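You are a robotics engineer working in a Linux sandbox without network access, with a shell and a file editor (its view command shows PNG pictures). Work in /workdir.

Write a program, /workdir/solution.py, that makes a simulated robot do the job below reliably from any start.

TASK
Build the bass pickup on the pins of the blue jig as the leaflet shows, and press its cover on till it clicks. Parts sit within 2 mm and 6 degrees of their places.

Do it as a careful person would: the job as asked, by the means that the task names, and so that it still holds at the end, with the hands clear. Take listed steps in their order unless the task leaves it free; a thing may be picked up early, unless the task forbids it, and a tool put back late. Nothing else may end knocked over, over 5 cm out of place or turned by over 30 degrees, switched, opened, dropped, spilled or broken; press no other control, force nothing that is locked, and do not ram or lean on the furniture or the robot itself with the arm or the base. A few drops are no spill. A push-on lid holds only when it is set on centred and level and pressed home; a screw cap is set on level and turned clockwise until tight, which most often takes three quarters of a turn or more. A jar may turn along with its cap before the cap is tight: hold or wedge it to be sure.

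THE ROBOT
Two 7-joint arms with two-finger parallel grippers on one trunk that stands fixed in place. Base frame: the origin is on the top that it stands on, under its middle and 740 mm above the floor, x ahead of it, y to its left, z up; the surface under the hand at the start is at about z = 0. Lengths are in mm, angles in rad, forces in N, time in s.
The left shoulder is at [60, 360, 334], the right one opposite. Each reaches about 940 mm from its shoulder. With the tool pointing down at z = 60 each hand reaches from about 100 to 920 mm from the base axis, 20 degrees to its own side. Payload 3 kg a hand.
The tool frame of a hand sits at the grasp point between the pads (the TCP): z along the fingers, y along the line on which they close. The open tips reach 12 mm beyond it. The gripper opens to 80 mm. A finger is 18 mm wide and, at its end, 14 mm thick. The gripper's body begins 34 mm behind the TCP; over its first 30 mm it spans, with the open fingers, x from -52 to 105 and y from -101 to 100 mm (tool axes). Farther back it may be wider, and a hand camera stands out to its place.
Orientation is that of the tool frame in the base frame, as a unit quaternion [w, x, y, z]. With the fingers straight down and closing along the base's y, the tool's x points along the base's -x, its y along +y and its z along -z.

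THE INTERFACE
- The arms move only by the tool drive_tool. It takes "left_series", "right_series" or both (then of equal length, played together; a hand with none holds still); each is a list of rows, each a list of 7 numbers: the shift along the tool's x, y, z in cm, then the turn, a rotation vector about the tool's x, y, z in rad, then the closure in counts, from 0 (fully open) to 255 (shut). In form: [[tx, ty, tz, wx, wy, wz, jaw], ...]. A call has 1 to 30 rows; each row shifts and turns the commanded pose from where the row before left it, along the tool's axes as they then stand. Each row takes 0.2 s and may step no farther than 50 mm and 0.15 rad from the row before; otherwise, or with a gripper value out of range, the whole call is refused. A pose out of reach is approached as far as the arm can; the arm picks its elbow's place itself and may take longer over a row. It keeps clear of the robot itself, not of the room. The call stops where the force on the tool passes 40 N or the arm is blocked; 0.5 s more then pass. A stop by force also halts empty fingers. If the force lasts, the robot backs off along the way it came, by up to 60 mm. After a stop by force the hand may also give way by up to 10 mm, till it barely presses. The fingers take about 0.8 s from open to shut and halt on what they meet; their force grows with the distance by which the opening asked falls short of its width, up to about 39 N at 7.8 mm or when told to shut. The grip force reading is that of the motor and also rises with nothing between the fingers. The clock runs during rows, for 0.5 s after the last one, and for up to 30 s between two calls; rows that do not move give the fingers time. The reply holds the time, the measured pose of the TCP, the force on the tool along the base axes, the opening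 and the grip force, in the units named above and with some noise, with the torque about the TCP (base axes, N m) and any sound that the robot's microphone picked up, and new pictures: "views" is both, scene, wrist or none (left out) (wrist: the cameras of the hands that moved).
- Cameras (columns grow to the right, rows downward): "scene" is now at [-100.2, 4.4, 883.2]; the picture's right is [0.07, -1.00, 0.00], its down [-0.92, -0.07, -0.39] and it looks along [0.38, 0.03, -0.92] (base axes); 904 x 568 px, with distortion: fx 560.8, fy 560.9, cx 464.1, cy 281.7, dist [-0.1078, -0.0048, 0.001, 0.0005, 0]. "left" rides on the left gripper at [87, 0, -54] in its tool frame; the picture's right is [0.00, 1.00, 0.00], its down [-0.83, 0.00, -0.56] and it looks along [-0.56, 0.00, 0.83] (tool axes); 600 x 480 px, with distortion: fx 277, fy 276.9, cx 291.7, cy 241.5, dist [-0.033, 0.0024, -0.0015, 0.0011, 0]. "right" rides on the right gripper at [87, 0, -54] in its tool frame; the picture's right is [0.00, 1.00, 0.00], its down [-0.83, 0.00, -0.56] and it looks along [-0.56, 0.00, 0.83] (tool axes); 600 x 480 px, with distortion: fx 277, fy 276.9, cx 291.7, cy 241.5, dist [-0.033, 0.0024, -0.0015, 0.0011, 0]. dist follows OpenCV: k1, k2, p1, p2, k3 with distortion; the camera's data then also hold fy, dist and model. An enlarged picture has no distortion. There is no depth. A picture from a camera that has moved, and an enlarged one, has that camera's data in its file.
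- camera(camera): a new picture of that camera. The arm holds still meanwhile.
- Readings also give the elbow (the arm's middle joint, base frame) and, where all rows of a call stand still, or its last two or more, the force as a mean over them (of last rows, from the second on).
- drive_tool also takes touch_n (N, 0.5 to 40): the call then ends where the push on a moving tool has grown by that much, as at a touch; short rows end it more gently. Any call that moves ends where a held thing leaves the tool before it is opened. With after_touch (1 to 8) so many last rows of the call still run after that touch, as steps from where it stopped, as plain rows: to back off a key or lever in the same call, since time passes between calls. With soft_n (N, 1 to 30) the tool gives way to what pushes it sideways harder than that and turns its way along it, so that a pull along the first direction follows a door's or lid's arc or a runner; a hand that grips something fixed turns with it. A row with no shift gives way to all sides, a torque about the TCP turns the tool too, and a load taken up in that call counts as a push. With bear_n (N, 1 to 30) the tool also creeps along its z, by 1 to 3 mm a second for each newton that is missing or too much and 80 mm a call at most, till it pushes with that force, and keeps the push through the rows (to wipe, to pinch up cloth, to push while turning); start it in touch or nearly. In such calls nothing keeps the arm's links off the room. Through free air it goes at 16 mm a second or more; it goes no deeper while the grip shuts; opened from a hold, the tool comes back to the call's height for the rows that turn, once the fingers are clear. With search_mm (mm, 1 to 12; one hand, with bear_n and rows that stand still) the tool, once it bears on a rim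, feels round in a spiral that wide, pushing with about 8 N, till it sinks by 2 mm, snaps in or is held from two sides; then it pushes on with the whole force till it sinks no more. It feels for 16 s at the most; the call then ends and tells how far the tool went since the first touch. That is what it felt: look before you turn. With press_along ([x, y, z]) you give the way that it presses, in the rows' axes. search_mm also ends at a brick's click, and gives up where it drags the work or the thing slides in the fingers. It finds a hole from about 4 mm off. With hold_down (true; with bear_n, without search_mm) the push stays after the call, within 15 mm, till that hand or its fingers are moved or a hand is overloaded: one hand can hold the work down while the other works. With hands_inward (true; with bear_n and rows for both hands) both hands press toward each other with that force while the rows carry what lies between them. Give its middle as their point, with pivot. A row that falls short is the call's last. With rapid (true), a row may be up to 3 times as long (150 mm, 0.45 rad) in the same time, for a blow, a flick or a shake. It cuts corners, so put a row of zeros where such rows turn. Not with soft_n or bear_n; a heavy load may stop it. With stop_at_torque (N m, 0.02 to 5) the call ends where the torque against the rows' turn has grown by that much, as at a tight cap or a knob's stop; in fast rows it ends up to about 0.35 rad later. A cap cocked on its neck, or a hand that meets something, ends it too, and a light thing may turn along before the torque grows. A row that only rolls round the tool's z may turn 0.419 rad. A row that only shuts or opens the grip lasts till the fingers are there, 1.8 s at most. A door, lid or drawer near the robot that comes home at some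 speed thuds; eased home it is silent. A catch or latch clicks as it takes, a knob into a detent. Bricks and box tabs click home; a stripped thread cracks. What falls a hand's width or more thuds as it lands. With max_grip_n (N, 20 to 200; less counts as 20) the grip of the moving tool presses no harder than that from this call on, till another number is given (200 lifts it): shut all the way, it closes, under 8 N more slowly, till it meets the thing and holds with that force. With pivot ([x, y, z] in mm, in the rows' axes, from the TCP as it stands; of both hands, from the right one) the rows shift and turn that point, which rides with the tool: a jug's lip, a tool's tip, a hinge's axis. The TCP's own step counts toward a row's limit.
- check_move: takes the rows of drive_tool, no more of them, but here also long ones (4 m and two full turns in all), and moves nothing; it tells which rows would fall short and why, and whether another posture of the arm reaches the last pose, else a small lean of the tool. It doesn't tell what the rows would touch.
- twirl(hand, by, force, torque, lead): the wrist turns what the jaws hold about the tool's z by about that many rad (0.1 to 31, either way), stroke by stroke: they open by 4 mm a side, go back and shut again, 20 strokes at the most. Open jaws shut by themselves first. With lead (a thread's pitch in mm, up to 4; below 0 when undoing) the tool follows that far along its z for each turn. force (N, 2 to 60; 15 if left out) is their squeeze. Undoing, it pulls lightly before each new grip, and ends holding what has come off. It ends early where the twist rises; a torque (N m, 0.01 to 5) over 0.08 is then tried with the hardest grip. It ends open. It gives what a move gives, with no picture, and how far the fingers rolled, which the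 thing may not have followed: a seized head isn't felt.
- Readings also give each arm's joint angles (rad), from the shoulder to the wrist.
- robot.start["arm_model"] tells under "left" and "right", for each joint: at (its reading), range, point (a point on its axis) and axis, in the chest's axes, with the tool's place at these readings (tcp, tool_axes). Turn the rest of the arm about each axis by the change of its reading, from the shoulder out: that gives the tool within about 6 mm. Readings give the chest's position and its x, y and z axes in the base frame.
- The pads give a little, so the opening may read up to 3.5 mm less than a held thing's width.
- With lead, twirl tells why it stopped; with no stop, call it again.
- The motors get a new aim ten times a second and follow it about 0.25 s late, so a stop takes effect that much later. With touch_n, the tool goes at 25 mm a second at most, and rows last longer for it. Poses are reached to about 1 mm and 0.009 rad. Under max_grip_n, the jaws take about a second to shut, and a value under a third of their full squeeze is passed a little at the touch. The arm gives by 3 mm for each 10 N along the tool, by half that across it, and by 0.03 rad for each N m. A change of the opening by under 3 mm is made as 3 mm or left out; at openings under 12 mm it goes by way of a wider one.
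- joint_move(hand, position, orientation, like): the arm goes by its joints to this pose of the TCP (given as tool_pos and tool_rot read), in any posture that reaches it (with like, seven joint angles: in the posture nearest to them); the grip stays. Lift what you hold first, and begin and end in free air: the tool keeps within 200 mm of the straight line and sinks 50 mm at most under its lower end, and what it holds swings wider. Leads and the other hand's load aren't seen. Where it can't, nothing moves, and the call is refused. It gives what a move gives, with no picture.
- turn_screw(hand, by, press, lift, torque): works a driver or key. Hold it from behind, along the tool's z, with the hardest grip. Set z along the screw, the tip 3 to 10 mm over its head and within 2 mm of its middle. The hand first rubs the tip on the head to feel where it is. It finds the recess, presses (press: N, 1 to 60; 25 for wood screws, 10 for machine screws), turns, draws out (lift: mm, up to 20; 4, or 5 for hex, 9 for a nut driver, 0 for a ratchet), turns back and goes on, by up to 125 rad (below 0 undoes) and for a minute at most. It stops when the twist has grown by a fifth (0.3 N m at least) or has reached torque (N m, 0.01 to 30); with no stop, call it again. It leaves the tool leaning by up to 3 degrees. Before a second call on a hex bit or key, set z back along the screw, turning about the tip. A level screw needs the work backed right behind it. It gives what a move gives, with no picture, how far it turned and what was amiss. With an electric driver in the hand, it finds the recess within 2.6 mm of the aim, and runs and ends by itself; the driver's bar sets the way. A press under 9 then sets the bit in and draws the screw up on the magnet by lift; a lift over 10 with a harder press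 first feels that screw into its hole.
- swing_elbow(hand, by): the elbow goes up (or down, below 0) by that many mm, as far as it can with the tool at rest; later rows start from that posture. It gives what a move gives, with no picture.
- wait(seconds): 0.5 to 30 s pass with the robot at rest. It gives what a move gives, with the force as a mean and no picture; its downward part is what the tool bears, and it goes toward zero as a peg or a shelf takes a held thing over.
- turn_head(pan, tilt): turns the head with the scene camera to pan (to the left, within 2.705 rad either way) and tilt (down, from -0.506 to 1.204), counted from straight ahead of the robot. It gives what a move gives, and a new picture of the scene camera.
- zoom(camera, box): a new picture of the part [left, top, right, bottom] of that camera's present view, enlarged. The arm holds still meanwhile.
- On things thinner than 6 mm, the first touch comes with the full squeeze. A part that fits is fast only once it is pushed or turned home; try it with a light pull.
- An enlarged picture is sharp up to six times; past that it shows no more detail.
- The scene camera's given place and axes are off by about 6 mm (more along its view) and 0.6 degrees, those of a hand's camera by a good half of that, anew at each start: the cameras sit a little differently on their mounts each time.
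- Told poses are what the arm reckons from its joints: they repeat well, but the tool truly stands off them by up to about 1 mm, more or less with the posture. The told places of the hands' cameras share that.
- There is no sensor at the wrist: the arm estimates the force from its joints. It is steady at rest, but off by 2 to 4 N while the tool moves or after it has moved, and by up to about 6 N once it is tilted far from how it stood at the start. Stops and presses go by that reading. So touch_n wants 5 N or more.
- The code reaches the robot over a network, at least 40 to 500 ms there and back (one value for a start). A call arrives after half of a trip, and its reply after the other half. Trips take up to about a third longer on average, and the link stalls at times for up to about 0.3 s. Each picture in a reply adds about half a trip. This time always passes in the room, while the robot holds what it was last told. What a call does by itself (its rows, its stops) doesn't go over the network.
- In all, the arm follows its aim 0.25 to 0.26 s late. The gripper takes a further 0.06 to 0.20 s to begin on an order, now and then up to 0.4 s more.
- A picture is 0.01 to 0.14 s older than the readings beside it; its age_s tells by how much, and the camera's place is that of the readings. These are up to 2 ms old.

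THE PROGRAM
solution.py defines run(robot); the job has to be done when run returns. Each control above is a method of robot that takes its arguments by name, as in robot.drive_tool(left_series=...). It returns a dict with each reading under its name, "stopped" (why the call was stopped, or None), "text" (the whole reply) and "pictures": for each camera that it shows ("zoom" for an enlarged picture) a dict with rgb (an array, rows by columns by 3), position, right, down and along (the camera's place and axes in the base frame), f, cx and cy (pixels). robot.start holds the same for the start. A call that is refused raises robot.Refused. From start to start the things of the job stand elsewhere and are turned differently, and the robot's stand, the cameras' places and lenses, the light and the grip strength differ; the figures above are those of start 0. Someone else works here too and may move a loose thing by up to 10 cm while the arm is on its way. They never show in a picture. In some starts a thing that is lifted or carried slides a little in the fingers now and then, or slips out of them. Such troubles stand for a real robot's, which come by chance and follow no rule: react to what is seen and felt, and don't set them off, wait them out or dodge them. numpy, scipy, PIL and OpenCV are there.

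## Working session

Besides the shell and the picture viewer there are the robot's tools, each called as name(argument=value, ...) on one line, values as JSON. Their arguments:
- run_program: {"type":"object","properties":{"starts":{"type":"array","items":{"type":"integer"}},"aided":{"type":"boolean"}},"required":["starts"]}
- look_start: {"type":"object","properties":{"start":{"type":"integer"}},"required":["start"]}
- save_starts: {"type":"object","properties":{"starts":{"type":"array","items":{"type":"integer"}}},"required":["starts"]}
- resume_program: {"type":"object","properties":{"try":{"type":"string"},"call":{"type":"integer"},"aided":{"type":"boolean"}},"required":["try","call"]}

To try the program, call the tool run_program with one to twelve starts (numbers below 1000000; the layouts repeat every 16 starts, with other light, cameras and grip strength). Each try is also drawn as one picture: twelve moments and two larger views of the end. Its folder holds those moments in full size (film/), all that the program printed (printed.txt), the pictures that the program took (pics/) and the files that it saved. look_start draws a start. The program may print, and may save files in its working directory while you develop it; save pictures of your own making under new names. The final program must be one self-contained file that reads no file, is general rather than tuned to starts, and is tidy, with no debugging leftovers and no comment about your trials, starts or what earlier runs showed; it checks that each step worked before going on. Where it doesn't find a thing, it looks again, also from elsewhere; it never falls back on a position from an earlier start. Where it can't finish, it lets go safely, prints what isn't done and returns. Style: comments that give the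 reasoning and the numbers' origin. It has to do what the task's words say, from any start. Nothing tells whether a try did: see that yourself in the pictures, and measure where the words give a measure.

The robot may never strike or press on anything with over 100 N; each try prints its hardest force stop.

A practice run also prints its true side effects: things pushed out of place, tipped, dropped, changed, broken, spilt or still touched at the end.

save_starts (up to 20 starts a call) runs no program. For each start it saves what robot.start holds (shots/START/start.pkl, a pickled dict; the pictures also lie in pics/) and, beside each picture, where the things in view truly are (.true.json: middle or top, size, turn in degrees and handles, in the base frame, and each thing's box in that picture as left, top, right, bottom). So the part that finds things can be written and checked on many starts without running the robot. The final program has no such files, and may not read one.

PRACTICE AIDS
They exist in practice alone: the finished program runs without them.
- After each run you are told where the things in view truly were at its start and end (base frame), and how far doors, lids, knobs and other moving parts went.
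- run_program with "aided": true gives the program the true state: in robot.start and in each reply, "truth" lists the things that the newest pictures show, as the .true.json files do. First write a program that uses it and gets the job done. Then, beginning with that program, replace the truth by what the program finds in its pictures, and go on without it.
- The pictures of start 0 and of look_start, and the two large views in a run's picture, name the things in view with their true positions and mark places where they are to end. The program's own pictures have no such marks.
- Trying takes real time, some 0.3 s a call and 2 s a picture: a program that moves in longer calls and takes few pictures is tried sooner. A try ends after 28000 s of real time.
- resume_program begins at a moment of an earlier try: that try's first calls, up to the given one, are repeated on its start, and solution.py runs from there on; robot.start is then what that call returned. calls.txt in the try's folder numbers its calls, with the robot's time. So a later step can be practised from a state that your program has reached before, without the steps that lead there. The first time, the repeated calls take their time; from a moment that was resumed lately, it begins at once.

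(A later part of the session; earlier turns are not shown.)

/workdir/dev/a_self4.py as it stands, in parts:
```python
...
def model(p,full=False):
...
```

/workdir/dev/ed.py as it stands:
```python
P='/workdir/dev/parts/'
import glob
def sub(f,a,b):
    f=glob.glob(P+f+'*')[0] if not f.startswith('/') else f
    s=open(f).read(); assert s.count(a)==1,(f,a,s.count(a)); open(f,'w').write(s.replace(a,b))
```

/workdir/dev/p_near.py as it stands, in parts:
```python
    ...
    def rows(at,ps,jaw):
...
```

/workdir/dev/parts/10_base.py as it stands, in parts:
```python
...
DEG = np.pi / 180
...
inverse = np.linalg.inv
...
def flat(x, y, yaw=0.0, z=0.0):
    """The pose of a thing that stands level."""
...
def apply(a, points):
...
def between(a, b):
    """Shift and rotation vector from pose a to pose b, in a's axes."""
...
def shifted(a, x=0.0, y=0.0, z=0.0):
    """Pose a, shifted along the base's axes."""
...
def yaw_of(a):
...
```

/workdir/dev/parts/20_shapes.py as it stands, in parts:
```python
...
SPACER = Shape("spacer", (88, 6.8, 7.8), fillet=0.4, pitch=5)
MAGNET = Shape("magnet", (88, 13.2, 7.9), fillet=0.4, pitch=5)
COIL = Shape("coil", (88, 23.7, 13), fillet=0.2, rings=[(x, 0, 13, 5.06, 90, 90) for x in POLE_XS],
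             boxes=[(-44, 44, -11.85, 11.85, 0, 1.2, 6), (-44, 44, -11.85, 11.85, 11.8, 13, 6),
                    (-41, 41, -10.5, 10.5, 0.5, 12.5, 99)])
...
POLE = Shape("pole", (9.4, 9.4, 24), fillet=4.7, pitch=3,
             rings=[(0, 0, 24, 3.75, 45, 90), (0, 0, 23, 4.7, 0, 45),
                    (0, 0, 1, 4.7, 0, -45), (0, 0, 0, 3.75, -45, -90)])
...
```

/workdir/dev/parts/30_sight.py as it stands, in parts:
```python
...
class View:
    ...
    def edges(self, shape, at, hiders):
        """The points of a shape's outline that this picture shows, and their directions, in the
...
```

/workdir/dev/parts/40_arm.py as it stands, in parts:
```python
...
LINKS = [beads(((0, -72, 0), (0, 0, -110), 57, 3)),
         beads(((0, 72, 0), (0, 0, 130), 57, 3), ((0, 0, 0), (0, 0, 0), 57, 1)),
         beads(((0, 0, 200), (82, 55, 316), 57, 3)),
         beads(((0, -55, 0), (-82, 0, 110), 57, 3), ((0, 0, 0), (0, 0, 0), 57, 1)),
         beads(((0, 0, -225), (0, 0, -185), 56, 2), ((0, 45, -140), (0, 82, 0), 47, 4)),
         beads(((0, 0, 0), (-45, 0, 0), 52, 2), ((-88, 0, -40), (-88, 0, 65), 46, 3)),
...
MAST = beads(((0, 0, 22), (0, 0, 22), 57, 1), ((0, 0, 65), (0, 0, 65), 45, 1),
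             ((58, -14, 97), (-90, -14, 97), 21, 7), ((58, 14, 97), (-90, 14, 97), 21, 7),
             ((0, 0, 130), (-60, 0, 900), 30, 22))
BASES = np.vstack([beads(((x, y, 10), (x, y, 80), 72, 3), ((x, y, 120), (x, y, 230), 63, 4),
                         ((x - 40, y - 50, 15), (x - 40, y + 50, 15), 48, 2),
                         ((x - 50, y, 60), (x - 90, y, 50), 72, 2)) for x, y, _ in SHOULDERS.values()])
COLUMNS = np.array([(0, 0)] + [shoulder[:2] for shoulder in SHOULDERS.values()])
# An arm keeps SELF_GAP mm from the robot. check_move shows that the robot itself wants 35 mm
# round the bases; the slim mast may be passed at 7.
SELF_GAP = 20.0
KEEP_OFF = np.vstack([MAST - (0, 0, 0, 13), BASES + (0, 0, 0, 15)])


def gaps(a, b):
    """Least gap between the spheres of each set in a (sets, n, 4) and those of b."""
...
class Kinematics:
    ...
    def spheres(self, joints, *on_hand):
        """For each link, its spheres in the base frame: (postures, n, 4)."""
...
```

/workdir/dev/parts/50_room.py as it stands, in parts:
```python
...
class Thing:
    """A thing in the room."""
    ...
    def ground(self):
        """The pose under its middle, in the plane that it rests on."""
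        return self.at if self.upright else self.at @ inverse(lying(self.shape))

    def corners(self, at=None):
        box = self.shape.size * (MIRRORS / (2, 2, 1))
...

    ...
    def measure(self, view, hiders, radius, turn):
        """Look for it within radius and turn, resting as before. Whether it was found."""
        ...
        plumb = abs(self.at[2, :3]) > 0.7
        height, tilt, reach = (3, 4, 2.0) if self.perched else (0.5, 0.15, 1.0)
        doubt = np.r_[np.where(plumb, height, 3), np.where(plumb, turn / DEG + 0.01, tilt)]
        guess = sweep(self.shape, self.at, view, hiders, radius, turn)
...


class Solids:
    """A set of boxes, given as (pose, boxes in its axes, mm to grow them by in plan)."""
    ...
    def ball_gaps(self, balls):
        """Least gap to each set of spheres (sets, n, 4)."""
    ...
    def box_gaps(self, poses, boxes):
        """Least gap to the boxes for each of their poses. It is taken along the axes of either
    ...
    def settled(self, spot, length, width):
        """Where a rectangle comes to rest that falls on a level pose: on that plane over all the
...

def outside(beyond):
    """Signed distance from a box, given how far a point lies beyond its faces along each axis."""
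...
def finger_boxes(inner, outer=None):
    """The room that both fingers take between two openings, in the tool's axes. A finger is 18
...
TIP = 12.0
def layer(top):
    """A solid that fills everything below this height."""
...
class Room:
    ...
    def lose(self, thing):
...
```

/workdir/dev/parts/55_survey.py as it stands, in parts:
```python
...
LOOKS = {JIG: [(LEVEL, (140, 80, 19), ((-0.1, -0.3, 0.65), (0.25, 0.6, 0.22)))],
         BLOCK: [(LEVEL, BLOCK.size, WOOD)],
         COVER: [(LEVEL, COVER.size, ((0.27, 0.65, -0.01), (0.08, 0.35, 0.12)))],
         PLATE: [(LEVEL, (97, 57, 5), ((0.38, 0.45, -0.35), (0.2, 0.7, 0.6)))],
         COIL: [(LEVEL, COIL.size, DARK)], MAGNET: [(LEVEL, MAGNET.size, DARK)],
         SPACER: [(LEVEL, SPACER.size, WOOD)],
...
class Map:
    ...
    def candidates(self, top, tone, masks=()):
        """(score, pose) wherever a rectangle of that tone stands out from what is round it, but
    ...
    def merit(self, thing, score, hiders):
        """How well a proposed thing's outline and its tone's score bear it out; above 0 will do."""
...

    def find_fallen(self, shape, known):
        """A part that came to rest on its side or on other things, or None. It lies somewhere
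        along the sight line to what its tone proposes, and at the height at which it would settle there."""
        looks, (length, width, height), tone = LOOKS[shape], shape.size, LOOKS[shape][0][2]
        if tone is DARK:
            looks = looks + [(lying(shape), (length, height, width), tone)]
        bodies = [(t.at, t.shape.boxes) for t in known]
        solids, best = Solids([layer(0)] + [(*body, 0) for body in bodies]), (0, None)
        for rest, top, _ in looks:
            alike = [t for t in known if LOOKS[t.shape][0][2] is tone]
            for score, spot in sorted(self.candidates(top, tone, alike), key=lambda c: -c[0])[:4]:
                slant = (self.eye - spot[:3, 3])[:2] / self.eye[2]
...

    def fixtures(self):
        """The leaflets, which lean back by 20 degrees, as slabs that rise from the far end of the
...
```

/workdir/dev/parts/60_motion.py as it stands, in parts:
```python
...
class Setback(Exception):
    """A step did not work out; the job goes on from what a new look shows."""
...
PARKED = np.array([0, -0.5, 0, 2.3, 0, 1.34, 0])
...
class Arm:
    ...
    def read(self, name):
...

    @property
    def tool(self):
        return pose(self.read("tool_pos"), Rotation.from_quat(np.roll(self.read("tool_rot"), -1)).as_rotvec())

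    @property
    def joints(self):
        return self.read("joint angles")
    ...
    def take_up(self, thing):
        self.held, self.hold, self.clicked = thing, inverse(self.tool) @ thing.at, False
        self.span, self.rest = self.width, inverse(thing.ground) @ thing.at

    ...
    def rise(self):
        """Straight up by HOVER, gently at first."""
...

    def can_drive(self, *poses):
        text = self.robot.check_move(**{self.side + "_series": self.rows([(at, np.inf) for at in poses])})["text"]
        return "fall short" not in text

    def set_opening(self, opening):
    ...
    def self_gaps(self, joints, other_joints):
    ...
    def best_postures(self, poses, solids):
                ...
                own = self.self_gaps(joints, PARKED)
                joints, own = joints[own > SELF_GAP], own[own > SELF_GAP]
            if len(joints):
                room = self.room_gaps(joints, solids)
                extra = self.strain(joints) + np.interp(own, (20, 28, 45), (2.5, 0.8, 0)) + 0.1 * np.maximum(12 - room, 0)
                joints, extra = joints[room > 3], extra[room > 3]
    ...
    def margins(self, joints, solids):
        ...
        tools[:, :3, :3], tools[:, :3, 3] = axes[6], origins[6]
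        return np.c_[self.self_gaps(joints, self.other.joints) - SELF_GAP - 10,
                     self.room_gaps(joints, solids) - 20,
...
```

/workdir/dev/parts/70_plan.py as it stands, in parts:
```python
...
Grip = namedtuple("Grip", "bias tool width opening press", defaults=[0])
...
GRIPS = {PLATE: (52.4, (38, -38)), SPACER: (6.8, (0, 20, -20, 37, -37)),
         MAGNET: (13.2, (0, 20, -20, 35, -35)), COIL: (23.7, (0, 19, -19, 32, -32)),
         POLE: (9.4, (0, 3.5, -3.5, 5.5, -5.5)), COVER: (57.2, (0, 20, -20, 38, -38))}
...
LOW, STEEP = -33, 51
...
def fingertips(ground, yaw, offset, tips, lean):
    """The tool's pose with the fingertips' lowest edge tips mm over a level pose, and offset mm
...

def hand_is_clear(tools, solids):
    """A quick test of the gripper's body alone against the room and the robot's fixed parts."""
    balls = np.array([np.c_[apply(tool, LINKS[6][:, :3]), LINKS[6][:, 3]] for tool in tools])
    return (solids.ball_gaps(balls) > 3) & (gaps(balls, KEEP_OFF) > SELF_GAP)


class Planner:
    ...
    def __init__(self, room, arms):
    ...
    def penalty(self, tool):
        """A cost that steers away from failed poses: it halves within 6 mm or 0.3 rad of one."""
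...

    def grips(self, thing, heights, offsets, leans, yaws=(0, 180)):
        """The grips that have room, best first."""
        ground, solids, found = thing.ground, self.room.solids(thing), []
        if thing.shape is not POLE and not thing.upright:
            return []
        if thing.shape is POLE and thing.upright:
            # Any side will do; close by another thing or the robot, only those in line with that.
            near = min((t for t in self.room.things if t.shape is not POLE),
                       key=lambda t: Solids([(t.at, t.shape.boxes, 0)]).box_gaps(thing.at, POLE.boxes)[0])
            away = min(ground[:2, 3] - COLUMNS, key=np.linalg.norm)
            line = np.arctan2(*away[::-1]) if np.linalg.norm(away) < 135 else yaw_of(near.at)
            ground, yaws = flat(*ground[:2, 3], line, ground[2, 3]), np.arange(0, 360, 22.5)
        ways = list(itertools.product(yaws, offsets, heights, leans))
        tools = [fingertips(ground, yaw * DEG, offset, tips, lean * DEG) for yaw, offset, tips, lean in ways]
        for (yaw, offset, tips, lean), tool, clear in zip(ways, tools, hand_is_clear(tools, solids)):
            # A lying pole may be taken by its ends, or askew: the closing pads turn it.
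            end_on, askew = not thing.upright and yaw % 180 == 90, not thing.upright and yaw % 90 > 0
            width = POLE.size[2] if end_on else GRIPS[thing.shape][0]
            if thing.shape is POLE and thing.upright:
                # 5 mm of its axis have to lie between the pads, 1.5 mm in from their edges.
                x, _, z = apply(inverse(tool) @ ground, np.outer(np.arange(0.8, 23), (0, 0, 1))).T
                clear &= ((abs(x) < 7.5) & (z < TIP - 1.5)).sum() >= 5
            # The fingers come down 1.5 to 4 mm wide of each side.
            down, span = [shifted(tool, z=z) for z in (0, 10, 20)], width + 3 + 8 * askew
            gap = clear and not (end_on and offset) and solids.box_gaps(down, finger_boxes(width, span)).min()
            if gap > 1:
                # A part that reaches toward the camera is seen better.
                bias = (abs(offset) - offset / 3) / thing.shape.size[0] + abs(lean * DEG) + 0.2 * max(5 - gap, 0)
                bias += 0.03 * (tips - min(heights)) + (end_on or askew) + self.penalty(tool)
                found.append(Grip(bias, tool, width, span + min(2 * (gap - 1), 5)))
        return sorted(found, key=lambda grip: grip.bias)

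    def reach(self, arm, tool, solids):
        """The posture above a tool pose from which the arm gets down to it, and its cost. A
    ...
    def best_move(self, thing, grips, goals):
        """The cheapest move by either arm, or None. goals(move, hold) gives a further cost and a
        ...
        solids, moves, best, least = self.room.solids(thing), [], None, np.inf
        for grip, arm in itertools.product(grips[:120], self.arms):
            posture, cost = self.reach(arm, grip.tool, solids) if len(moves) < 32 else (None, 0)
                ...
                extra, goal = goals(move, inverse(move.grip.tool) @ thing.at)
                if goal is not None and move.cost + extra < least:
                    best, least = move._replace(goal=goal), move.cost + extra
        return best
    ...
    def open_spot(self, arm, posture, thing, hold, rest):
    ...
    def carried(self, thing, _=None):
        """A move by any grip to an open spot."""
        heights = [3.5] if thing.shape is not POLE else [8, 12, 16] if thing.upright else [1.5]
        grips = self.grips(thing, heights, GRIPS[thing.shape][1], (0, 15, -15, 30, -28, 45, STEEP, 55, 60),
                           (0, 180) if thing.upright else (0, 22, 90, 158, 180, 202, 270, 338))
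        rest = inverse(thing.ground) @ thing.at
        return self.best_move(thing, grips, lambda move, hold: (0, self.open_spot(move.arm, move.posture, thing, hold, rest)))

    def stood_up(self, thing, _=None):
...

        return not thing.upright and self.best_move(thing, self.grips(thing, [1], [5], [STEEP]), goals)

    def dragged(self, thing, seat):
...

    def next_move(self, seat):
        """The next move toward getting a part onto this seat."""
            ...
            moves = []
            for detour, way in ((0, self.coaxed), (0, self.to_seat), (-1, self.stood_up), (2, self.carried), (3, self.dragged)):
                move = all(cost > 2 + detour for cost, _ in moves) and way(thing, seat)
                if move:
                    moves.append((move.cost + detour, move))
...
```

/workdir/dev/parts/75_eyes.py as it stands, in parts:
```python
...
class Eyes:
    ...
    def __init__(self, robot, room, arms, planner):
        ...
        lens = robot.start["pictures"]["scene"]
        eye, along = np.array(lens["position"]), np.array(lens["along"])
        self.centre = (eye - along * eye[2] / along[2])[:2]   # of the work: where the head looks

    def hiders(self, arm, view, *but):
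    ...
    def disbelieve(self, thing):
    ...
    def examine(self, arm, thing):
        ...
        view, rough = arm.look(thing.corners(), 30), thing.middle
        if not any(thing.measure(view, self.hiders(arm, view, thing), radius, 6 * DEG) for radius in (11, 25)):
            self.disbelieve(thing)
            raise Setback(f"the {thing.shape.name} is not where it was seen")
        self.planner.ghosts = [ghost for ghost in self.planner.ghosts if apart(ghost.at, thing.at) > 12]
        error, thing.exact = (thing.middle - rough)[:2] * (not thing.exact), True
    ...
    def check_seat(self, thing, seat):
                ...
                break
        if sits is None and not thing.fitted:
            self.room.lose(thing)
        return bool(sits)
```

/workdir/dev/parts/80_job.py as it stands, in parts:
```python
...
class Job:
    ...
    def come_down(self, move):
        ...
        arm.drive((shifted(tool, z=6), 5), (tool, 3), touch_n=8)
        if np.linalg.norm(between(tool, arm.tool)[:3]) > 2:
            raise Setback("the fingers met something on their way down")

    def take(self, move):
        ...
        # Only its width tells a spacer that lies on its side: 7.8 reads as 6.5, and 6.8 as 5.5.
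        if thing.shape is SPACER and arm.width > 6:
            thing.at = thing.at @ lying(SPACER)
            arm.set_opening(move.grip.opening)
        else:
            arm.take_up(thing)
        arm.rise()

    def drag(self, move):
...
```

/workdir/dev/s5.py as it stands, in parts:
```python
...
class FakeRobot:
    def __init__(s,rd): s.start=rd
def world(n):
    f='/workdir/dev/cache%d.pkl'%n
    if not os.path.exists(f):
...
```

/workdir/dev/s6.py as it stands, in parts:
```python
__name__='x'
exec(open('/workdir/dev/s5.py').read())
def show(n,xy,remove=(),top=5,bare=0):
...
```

```bash
cd /workdir; python3 - <<'E'
exec(open('/workdir/dev/ed.py').read())
# ---- tight spots
sub('40','''# An arm keeps SELF_GAP mm from the robot. check_move shows that the robot itself wants 35 mm
# round the bases; the slim mast may be passed at 7.
SELF_GAP = 20.0
KEEP_OFF = np.vstack([MAST - (0, 0, 0, 13), BASES + (0, 0, 0, 15)])
''','''# check_move shows that the robot keeps 15 mm more off the bases, and 13 mm less off the slim mast,
# than off its other links. It then stops an arm somewhere between these gaps to the spheres.
KEEP_OFF = np.vstack([MAST - (0, 0, 0, 13), BASES + (0, 0, 0, 15)])
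LEAST_GAP, SURE_GAP = 12.0, 30.0


def squeeze(gap):
    """The cost of coming so close to the robot itself."""
    return np.interp(gap, (LEAST_GAP, 20, 28, 45), (5, 2.5, 0.8, 0))
''')
sub('60','''joints, own = joints[own > SELF_GAP], own[own > SELF_GAP]''','''joints, own = joints[own > LEAST_GAP], own[own > LEAST_GAP]''')
sub('60','''np.interp(own, (20, 28, 45), (2.5, 0.8, 0))''','''squeeze(own)''')
sub('60','''self.other.joints) - SELF_GAP - 10,''','''self.other.joints) - SURE_GAP,''')
sub('60','''    def can_drive(self, *poses):
        text = self.robot.check_move(**{self.side + "_series": self.rows([(at, np.inf) for at in poses])})["text"]
        return "fall short" not in text
''','''    def ask(self, *poses):
        """What the robot says to straight moves through these poses."""
        return self.robot.check_move(**{self.side + "_series": self.rows([(at, np.inf) for at in poses])})["text"]

    def can_drive(self, *poses):
        return "fall short" not in self.ask(*poses)

    def may_reach(self, posture, tool):
        """Whether the robot will let the arm go to a posture, and down to a pose under it."""
        return self.self_gaps(posture, PARKED)[0] > SURE_GAP or not any(
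            "no clear posture" in self.ask(at) for at in (self.model.tool(posture), tool))
''')
sub('70','''def hand_is_clear(tools, solids):
    """A quick test of the gripper's body alone against the room and the robot's fixed parts."""
    balls = np.array([np.c_[apply(tool, LINKS[6][:, :3]), LINKS[6][:, 3]] for tool in tools])
    return (solids.ball_gaps(balls) > 3) & (gaps(balls, KEEP_OFF) > SELF_GAP)
''','''def hand_gaps(tools, solids):
    """A quick test of the gripper's body alone: its gap to the robot's fixed parts, or 0 where it
    comes too near to those or to the room."""
    balls = np.array([np.c_[apply(tool, LINKS[6][:, :3]), LINKS[6][:, 3]] for tool in tools])
    own = gaps(balls, KEEP_OFF)
    return own * (own > LEAST_GAP) * (solids.ball_gaps(balls) > 3)
''')
s=open(P+'70_plan.py').read()
a=s.index('    def grips(self, thing'); b=s.index('    def reach(self')
s=s[:a]+'''    def grips(self, thing, heights, offsets, leans, yaws=(0, 180)):
        """The grips that have room, best first."""
        shape, ground, solids, found = thing.shape, thing.ground, self.room.solids(thing), []
        standing_pole, lying_pole = (shape is POLE and thing.upright == up for up in (True, False))
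        if standing_pole:
            # Any side will do; close by another thing or the robot, only those in line with that.
            near = min((t for t in self.room.things if t.shape is not POLE),
                       key=lambda t: Solids([(t.at, t.shape.boxes, 0)]).box_gaps(thing.at, POLE.boxes)[0])
            away = min(ground[:2, 3] - COLUMNS, key=np.linalg.norm)
            line, step = (np.arctan2(*away[::-1]), 7.5) if np.linalg.norm(away) < 135 else (yaw_of(near.at), 22.5)
            ground, yaws = flat(*ground[:2, 3], line, ground[2, 3]), np.arange(0, 360, step)
        for offset, tips, lean in itertools.product(offsets, heights, leans):
            tool = fingertips(LEVEL, 0, offset, tips, lean * DEG)
            # 5 mm of a pole's axis have to lie between the pads, 1.5 mm in from their edges.
            x, _, z = apply(inverse(tool), np.outer(np.arange(0.8, 23), (0, 0, 1))).T
            if standing_pole and ((abs(x) < 7.5) & (z < TIP - 1.5)).sum() < 5:
                continue
            tools = [ground @ flat(0, 0, yaw * DEG) @ tool for yaw in yaws]
            for yaw, tool, own in zip(yaws, tools, hand_gaps(tools, solids)):
                # A lying pole may be taken by its ends, or askew: the closing pads turn it.
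                end_on, askew = lying_pole and yaw % 180 == 90, lying_pole and yaw % 90 > 0
                width = GRIPS[shape][0] if thing.upright or lying_pole and not end_on else shape.size[2]
                # The fingers come down 1.5 to 4 mm wide of each side.
                down, span = [shifted(tool, z=z) for z in (0, 10, 20)] if own else [], width + 3 + 8 * askew
                gap = own and not (end_on and offset) and solids.box_gaps(down, finger_boxes(width, span)).min()
                if gap > 1:
                    # A part that reaches toward the camera is seen better.
                    bias = (abs(offset) - offset / 3) / shape.size[0] + abs(lean * DEG) + 0.2 * max(5 - gap, 0)
                    bias += 0.03 * (tips - min(heights)) + (end_on or askew) + squeeze(own) / 2 + self.penalty(tool)
                    found.append(Grip(bias, tool, width, span + min(2 * (gap - 1), 5)))
        return sorted(found, key=lambda grip: grip.bias)

'''+s[b:]
s=s.replace('hand_is_clear(','hand_gaps(')
open(P+'70_plan.py','w').write(s)
sub('70','grips[:120]','grips[:600]')
sub('70','''                if goal is not None and move.cost + extra < least:
''','''                if goal is not None and move.cost + extra < least and move.arm.may_reach(move.posture, move.grip.tool):
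''')
sub('70','''        heights = [3.5] if thing.shape is not POLE else [8, 12, 16] if thing.upright else [1.5]
        grips = self.grips(thing, heights, GRIPS[thing.shape][1], (0, 15, -15, 30, -28, 45, STEEP, 55, 60),
                           (0, 180) if thing.upright else (0, 22, 90, 158, 180, 202, 270, 338))
        rest = inverse(thing.ground) @ thing.at
        return self.best_move(thing, grips, lambda move, hold: (0, self.open_spot(move.arm, move.posture, thing, hold, rest)))
''','''        heights, yaws = [3.5], (0, 180)
        if thing.shape is POLE:
            heights, yaws = [8, 12, 15] if thing.upright else [1.5, 3], (0, 22, 90, 158, 180, 202, 270, 338)
        elif thing.perched:
            heights = np.arange(3.5, thing.shape.size[2 if thing.upright else 1] - 2, 2)
        elif not thing.upright:
            return None
        grips = self.grips(thing, heights, GRIPS[thing.shape][1], (0, 15, -15, 30, -28, 45, STEEP, 55, 60, 65), yaws)
        return self.best_move(thing, grips, lambda move, hold: (0, self.open_spot(move.arm, move.posture, thing, hold, thing.rest)))
''')
sub('70','''        return not thing.upright and self.best_move(thing, self.grips(thing, [1], [5], [STEEP]), goals)
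''','''        if thing.shape is POLE and not (thing.upright or thing.perched):
            return self.best_move(thing, self.grips(thing, [1], [5], [STEEP]), goals)
''')
sub('70','''    def next_move(self, seat):''','''    def glanced(self, thing, _=None):
        """A move that only brings a camera over a part: seen from close by, it may offer a grip."""
        ground = flat(*thing.middle[:2], 0, thing.corners()[:, 2].max())
        grips = [Grip(abs(lean), fingertips(ground, yaw * DEG, 20, 10, lean), 0, 0)
                 for lean in (0, STEEP * DEG) for yaw in range(0, 360, 30)]
        return not thing.exact and self.best_move(thing, grips, lambda *_: (0, thing.at))

    def next_move(self, seat):''')
sub('70','''            for detour, way in ((0, self.coaxed), (0, self.to_seat), (-1, self.stood_up), (2, self.carried), (3, self.dragged)):
''','''            for detour, way in ((0, self.coaxed), (0, self.to_seat), (-1, self.stood_up), (2, self.carried),
                                (3, self.dragged), (50, self.glanced)):
''')
# ---- fallen parts
sub('50','''    def corners(self, at=None):''','''    @property
    def rest(self):
        """How it stands or lies on that ground."""
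        return LEVEL if self.upright else lying(self.shape)

    def corners(self, at=None):''')
sub('50','''        return self.at if self.upright else self.at @ inverse(lying(self.shape))
''','''        return self.at @ inverse(self.rest)
''')
sub('60','''self.span, self.rest = self.width, inverse(thing.ground) @ thing.at''','''self.span, self.rest = self.width, thing.rest''')
sub('50','''        height, tilt, reach = (3, 4, 2.0) if self.perched else (0.5, 0.15, 1.0)
''','''        # A long part's height shows in its apparent length; a pole's does not.
        height, tilt, reach = (self.shape.size.max() / 30, 4, 2.0) if self.perched else (0.5, 0.15, 1.0)
''')
s=open(P+'55_survey.py').read()
a=s.index('    def find_fallen'); b=s.index('    def fixtures')
s=s[:a]+'''    def find_fallen(self, shape, known):
        """A part that came to rest on its side or on other things, or None."""
        hiders, best = self.hiders + [(t.at, t.shape.boxes) for t in known], (0, None)
        for rest, top, tone in LOOKS[shape]:
            alike = [t for t in known if LOOKS[t.shape][0][2] is tone]
            for score, spot in sorted(self.candidates(top, tone, alike), key=lambda c: -c[0])[:4]:
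                for thing in ways_to_rest(Thing(shape, spot @ rest), self.eye, known):
                    best = max(best, (self.merit(thing, score, hiders), thing), key=lambda b: b[0])
        return best[1]

'''+s[b:]
open(P+'55_survey.py','w').write(s)
sub('50','''def outside(beyond):''','''def ways_to_rest(seen, eye, others):
    """The things that a fallen part may truly be, if an eye takes it for this one: on its foot or
    its side, and on the table or, farther up the sight line, wherever it would settle on others."""
    shape, middle = seen.shape, seen.middle
    solids = Solids([layer(0)] + [(t.at, t.shape.boxes, 0) for t in others])
    for rest in (LEVEL, lying(shape)) if shape in (COIL, MAGNET) else [seen.rest]:
        length, width, height = np.ptp(seen.corners(rest), axis=0)
        for lift in range(0, 48, 4):
            x, y, _ = middle + (eye - middle) * (lift + height / 2 - middle[2]) / (eye[2] - middle[2])
            spot = flat(x, y, yaw_of(seen.ground))
            ground = solids.settled(spot, length, width) if lift else spot
            thing = Thing(shape, ground @ rest)
            thing.perched = lift > 0
            if abs(ground[2, 3] - lift) < 3 and (lift or not any(map(thing.overlaps, others))):
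                yield thing


def outside(beyond):''')
sub('75','''        if not any(thing.measure(view, self.hiders(arm, view, thing), radius, 6 * DEG) for radius in (11, 25)):
            self.disbelieve(thing)
            raise Setback(f"the {thing.shape.name} is not where it was seen")
''','''        hiders, ways = self.hiders(arm, view, thing), [thing]
        if thing.shape in self.room.fallen and not thing.exact:
            ways += ways_to_rest(thing, self.eye, [t for t in self.room.things if t is not thing])
        for radius in (11, 25):
            found = [way for way in ways if way.measure(view, hiders, radius, 6 * DEG)]
            if found:
                break
        else:
            self.disbelieve(thing)
            raise Setback(f"the {thing.shape.name} is not where it was seen")
        # A pose that is free to rise and tilt matches a little better by that alone.
        best = max(found, key=lambda way: way.support - 0.05 * way.perched)
        thing.at, thing.perched = best.at, best.perched
''')
sub('75','''        eye, along = np.array(lens["position"]), np.array(lens["along"])
        self.centre = (eye - along * eye[2] / along[2])[:2]   # of the work: where the head looks
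''','''        self.eye, along = np.array(lens["position"]), np.array(lens["along"])
        self.centre = (self.eye - along * self.eye[2] / along[2])[:2]   # of the work: where the head looks
''')
sub('75','''        if sits is None and not thing.fitted:
            self.room.lose(thing)
''','''        if not sits:
            thing.exact = False
            self.room.fallen.add(thing.shape)
        if sits is None and not thing.fitted:
            self.room.lose(thing)
''')
sub('80','''        if np.linalg.norm(between(tool, arm.tool)[:3]) > 2:
''','''        if np.linalg.norm(between(tool, arm.tool)[:3]) > (4 if move.thing.perched else 2):
''')
sub('80','''        if thing.shape is SPACER and arm.width > 6:
            thing.at = thing.at @ lying(SPACER)
            arm.set_opening(move.grip.opening)
        else:
            arm.take_up(thing)
        arm.rise()
''','''        rolled = thing.shape is SPACER and thing.upright and arm.width > 6
        if rolled:
            thing.at = thing.at @ lying(SPACER)
        if rolled and not thing.perched:
            arm.set_opening(move.grip.opening)
        else:
            arm.take_up(thing)
        arm.rise()
        if rolled and arm.held:
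            raise Setback("the spacer is on its side")
''')
s=open('/workdir/dev/s5.py').read()
s=s.replace("    def __init__(s,rd): s.start=rd\n","    def __init__(s,rd): s.start=rd\n    def check_move(s,**k): return dict(text='ok')\n")
open('/workdir/dev/s5.py','w').write(s)
E
sed -n '38,80p' dev/s5.py
```

```text
    yield Seat(COVER,plate,(0,0,1.9),27,8,[0])
def lean_of(T): return np.arcsin(T[2,0])/DEG
if __n=='__main__':
  for n in map(int,sys.argv[1:]):
    room,arms,P=world(n); jig=room.loose(JIG)[0]; jig.fitted=True; g=seats(jig); th=None; out=[]; T0=time.time()
    while True:
        try: seat=g.send(th)
        except StopIteration: break
        for k in range(6):
            t0=time.time()
            try: m=P.next_move(seat)
            except Setback as e:
                out.append('\n     <<%s %.0fs>>'%(e,time.time()-t0)); th=(room.loose(seat.shape) or [Thing(POLE,LEVEL)])[0]; break
            th=m.thing
            if m.seated: out.append('%s%s%.1f'%(seat.shape.name[0],m.arm.side[0].upper(),m.cost)); break
            out.append('\n     <%s %s%s: %s %s lean %.0f cost %.1f to %s tilt %.0f %.0fs>'%(th.shape.name,th.middle[:2].round(),'' if th.upright else ' LYING','carry' if m.grip.width else 'DRAG z%.0f'%(m.grip.tool[2,3]-th.shape.size[2]),m.arm.side,lean_of(m.grip.tool),m.cost,m.goal[:2,3].round(),np.arccos(np.clip(m.goal[2,2],-1,1))/DEG,time.time()-t0))
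            out.append('yaw %.0f fix %.0f near %s'%(yaw_of(th.ground)/DEG,Solids([(a,b,0) for a,b,_ in room.fixtures]).box_gaps(th.at,th.shape.boxes)[0],sorted((round(Solids([(t.at,t.shape.boxes,0)]).box_gaps(th.at,th.shape.boxes)[0]),t.shape.name) for t in room.things if t is not th)[:2]))
            th.at=m.goal
            if th.shape is POLE and abs(th.at[2,2])>.7: th.at=flat(*th.middle[:2])
        th.at=seat.base.at@pose(seat.place); th.fitted=True
    print(n%16,'%.0fs'%(time.time()-T0),*out,flush=True)
```

```bash
cd /workdir; ls; ls dev dev/parts; wc -l dev/parts/*.py; cat dev/build.py; cat dev/ed.py
```

```text
dev
pics
runs
shots
solution.py
start0
dev:
a_near.py
a_self.py
a_self2.py
a_self3.py
a_self4.py
build.py
c1.py
cache16.pkl
cache17.pkl
cache18.pkl
cache19.pkl
cache20.pkl
cache21.pkl
cache22.pkl
cache23.pkl
cache24.pkl
cache25.pkl
cache26.pkl
cache27.pkl
cache28.pkl
cache29.pkl
cache30.pkl
cache31.pkl
chroma.py
drop.py
ed.py
f1.py
f2.py
f3.py
f4.py
f5.py
f6.py
g1.pkl
g1.py
g2.pkl
g2.py
g3.py
g4.py
g5.py
geo.py
k0.py
k1.py
k2.py
load.py
mont.py
ov.py
p1.py
p2.py
p3.py
p4.py
p_far.py
p_near.py
p_self.py
p_self2.py
parts
pins.py
probe_lib.py
probe_settle.py
s0.py
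s1.py
s2.py
s3.py
s4.py
s5.py
s6.py
showlog.py
sp.sh
spy.py
stale.py
stop_at_poles.py
t1.py
t2.py
t3.py
t4.py
t5.py
tilt.py
tint.py

dev/parts:
10_base.py
20_shapes.py
30_sight.py
40_arm.py
50_room.py
55_survey.py
60_motion.py
70_plan.py
75_eyes.py
80_job.py
   92 dev/parts/10_base.py
  104 dev/parts/20_shapes.py
  139 dev/parts/30_sight.py
  129 dev/parts/40_arm.py
  167 dev/parts/50_room.py
  155 dev/parts/55_survey.py
  279 dev/parts/60_motion.py
  268 dev/parts/70_plan.py
  231 dev/parts/75_eyes.py
  239 dev/parts/80_job.py
 1803 total
"""python3 dev/build.py [extra files...]: parts (+ extra, for probes) -> solution.py"""
import glob,sys
files=sorted(glob.glob('/workdir/dev/parts/*.py'))+sys.argv[1:]
open('/workdir/solution.py','w').write('\n\n\n'.join(open(f).read().strip('\n') for f in files)+'\n')
P='/workdir/dev/parts/'
import glob
def sub(f,a,b):
    f=glob.glob(P+f+'*')[0] if not f.startswith('/') else f
    s=open(f).read(); assert s.count(a)==1,(f,a,s.count(a)); open(f,'w').write(s.replace(a,b))
```

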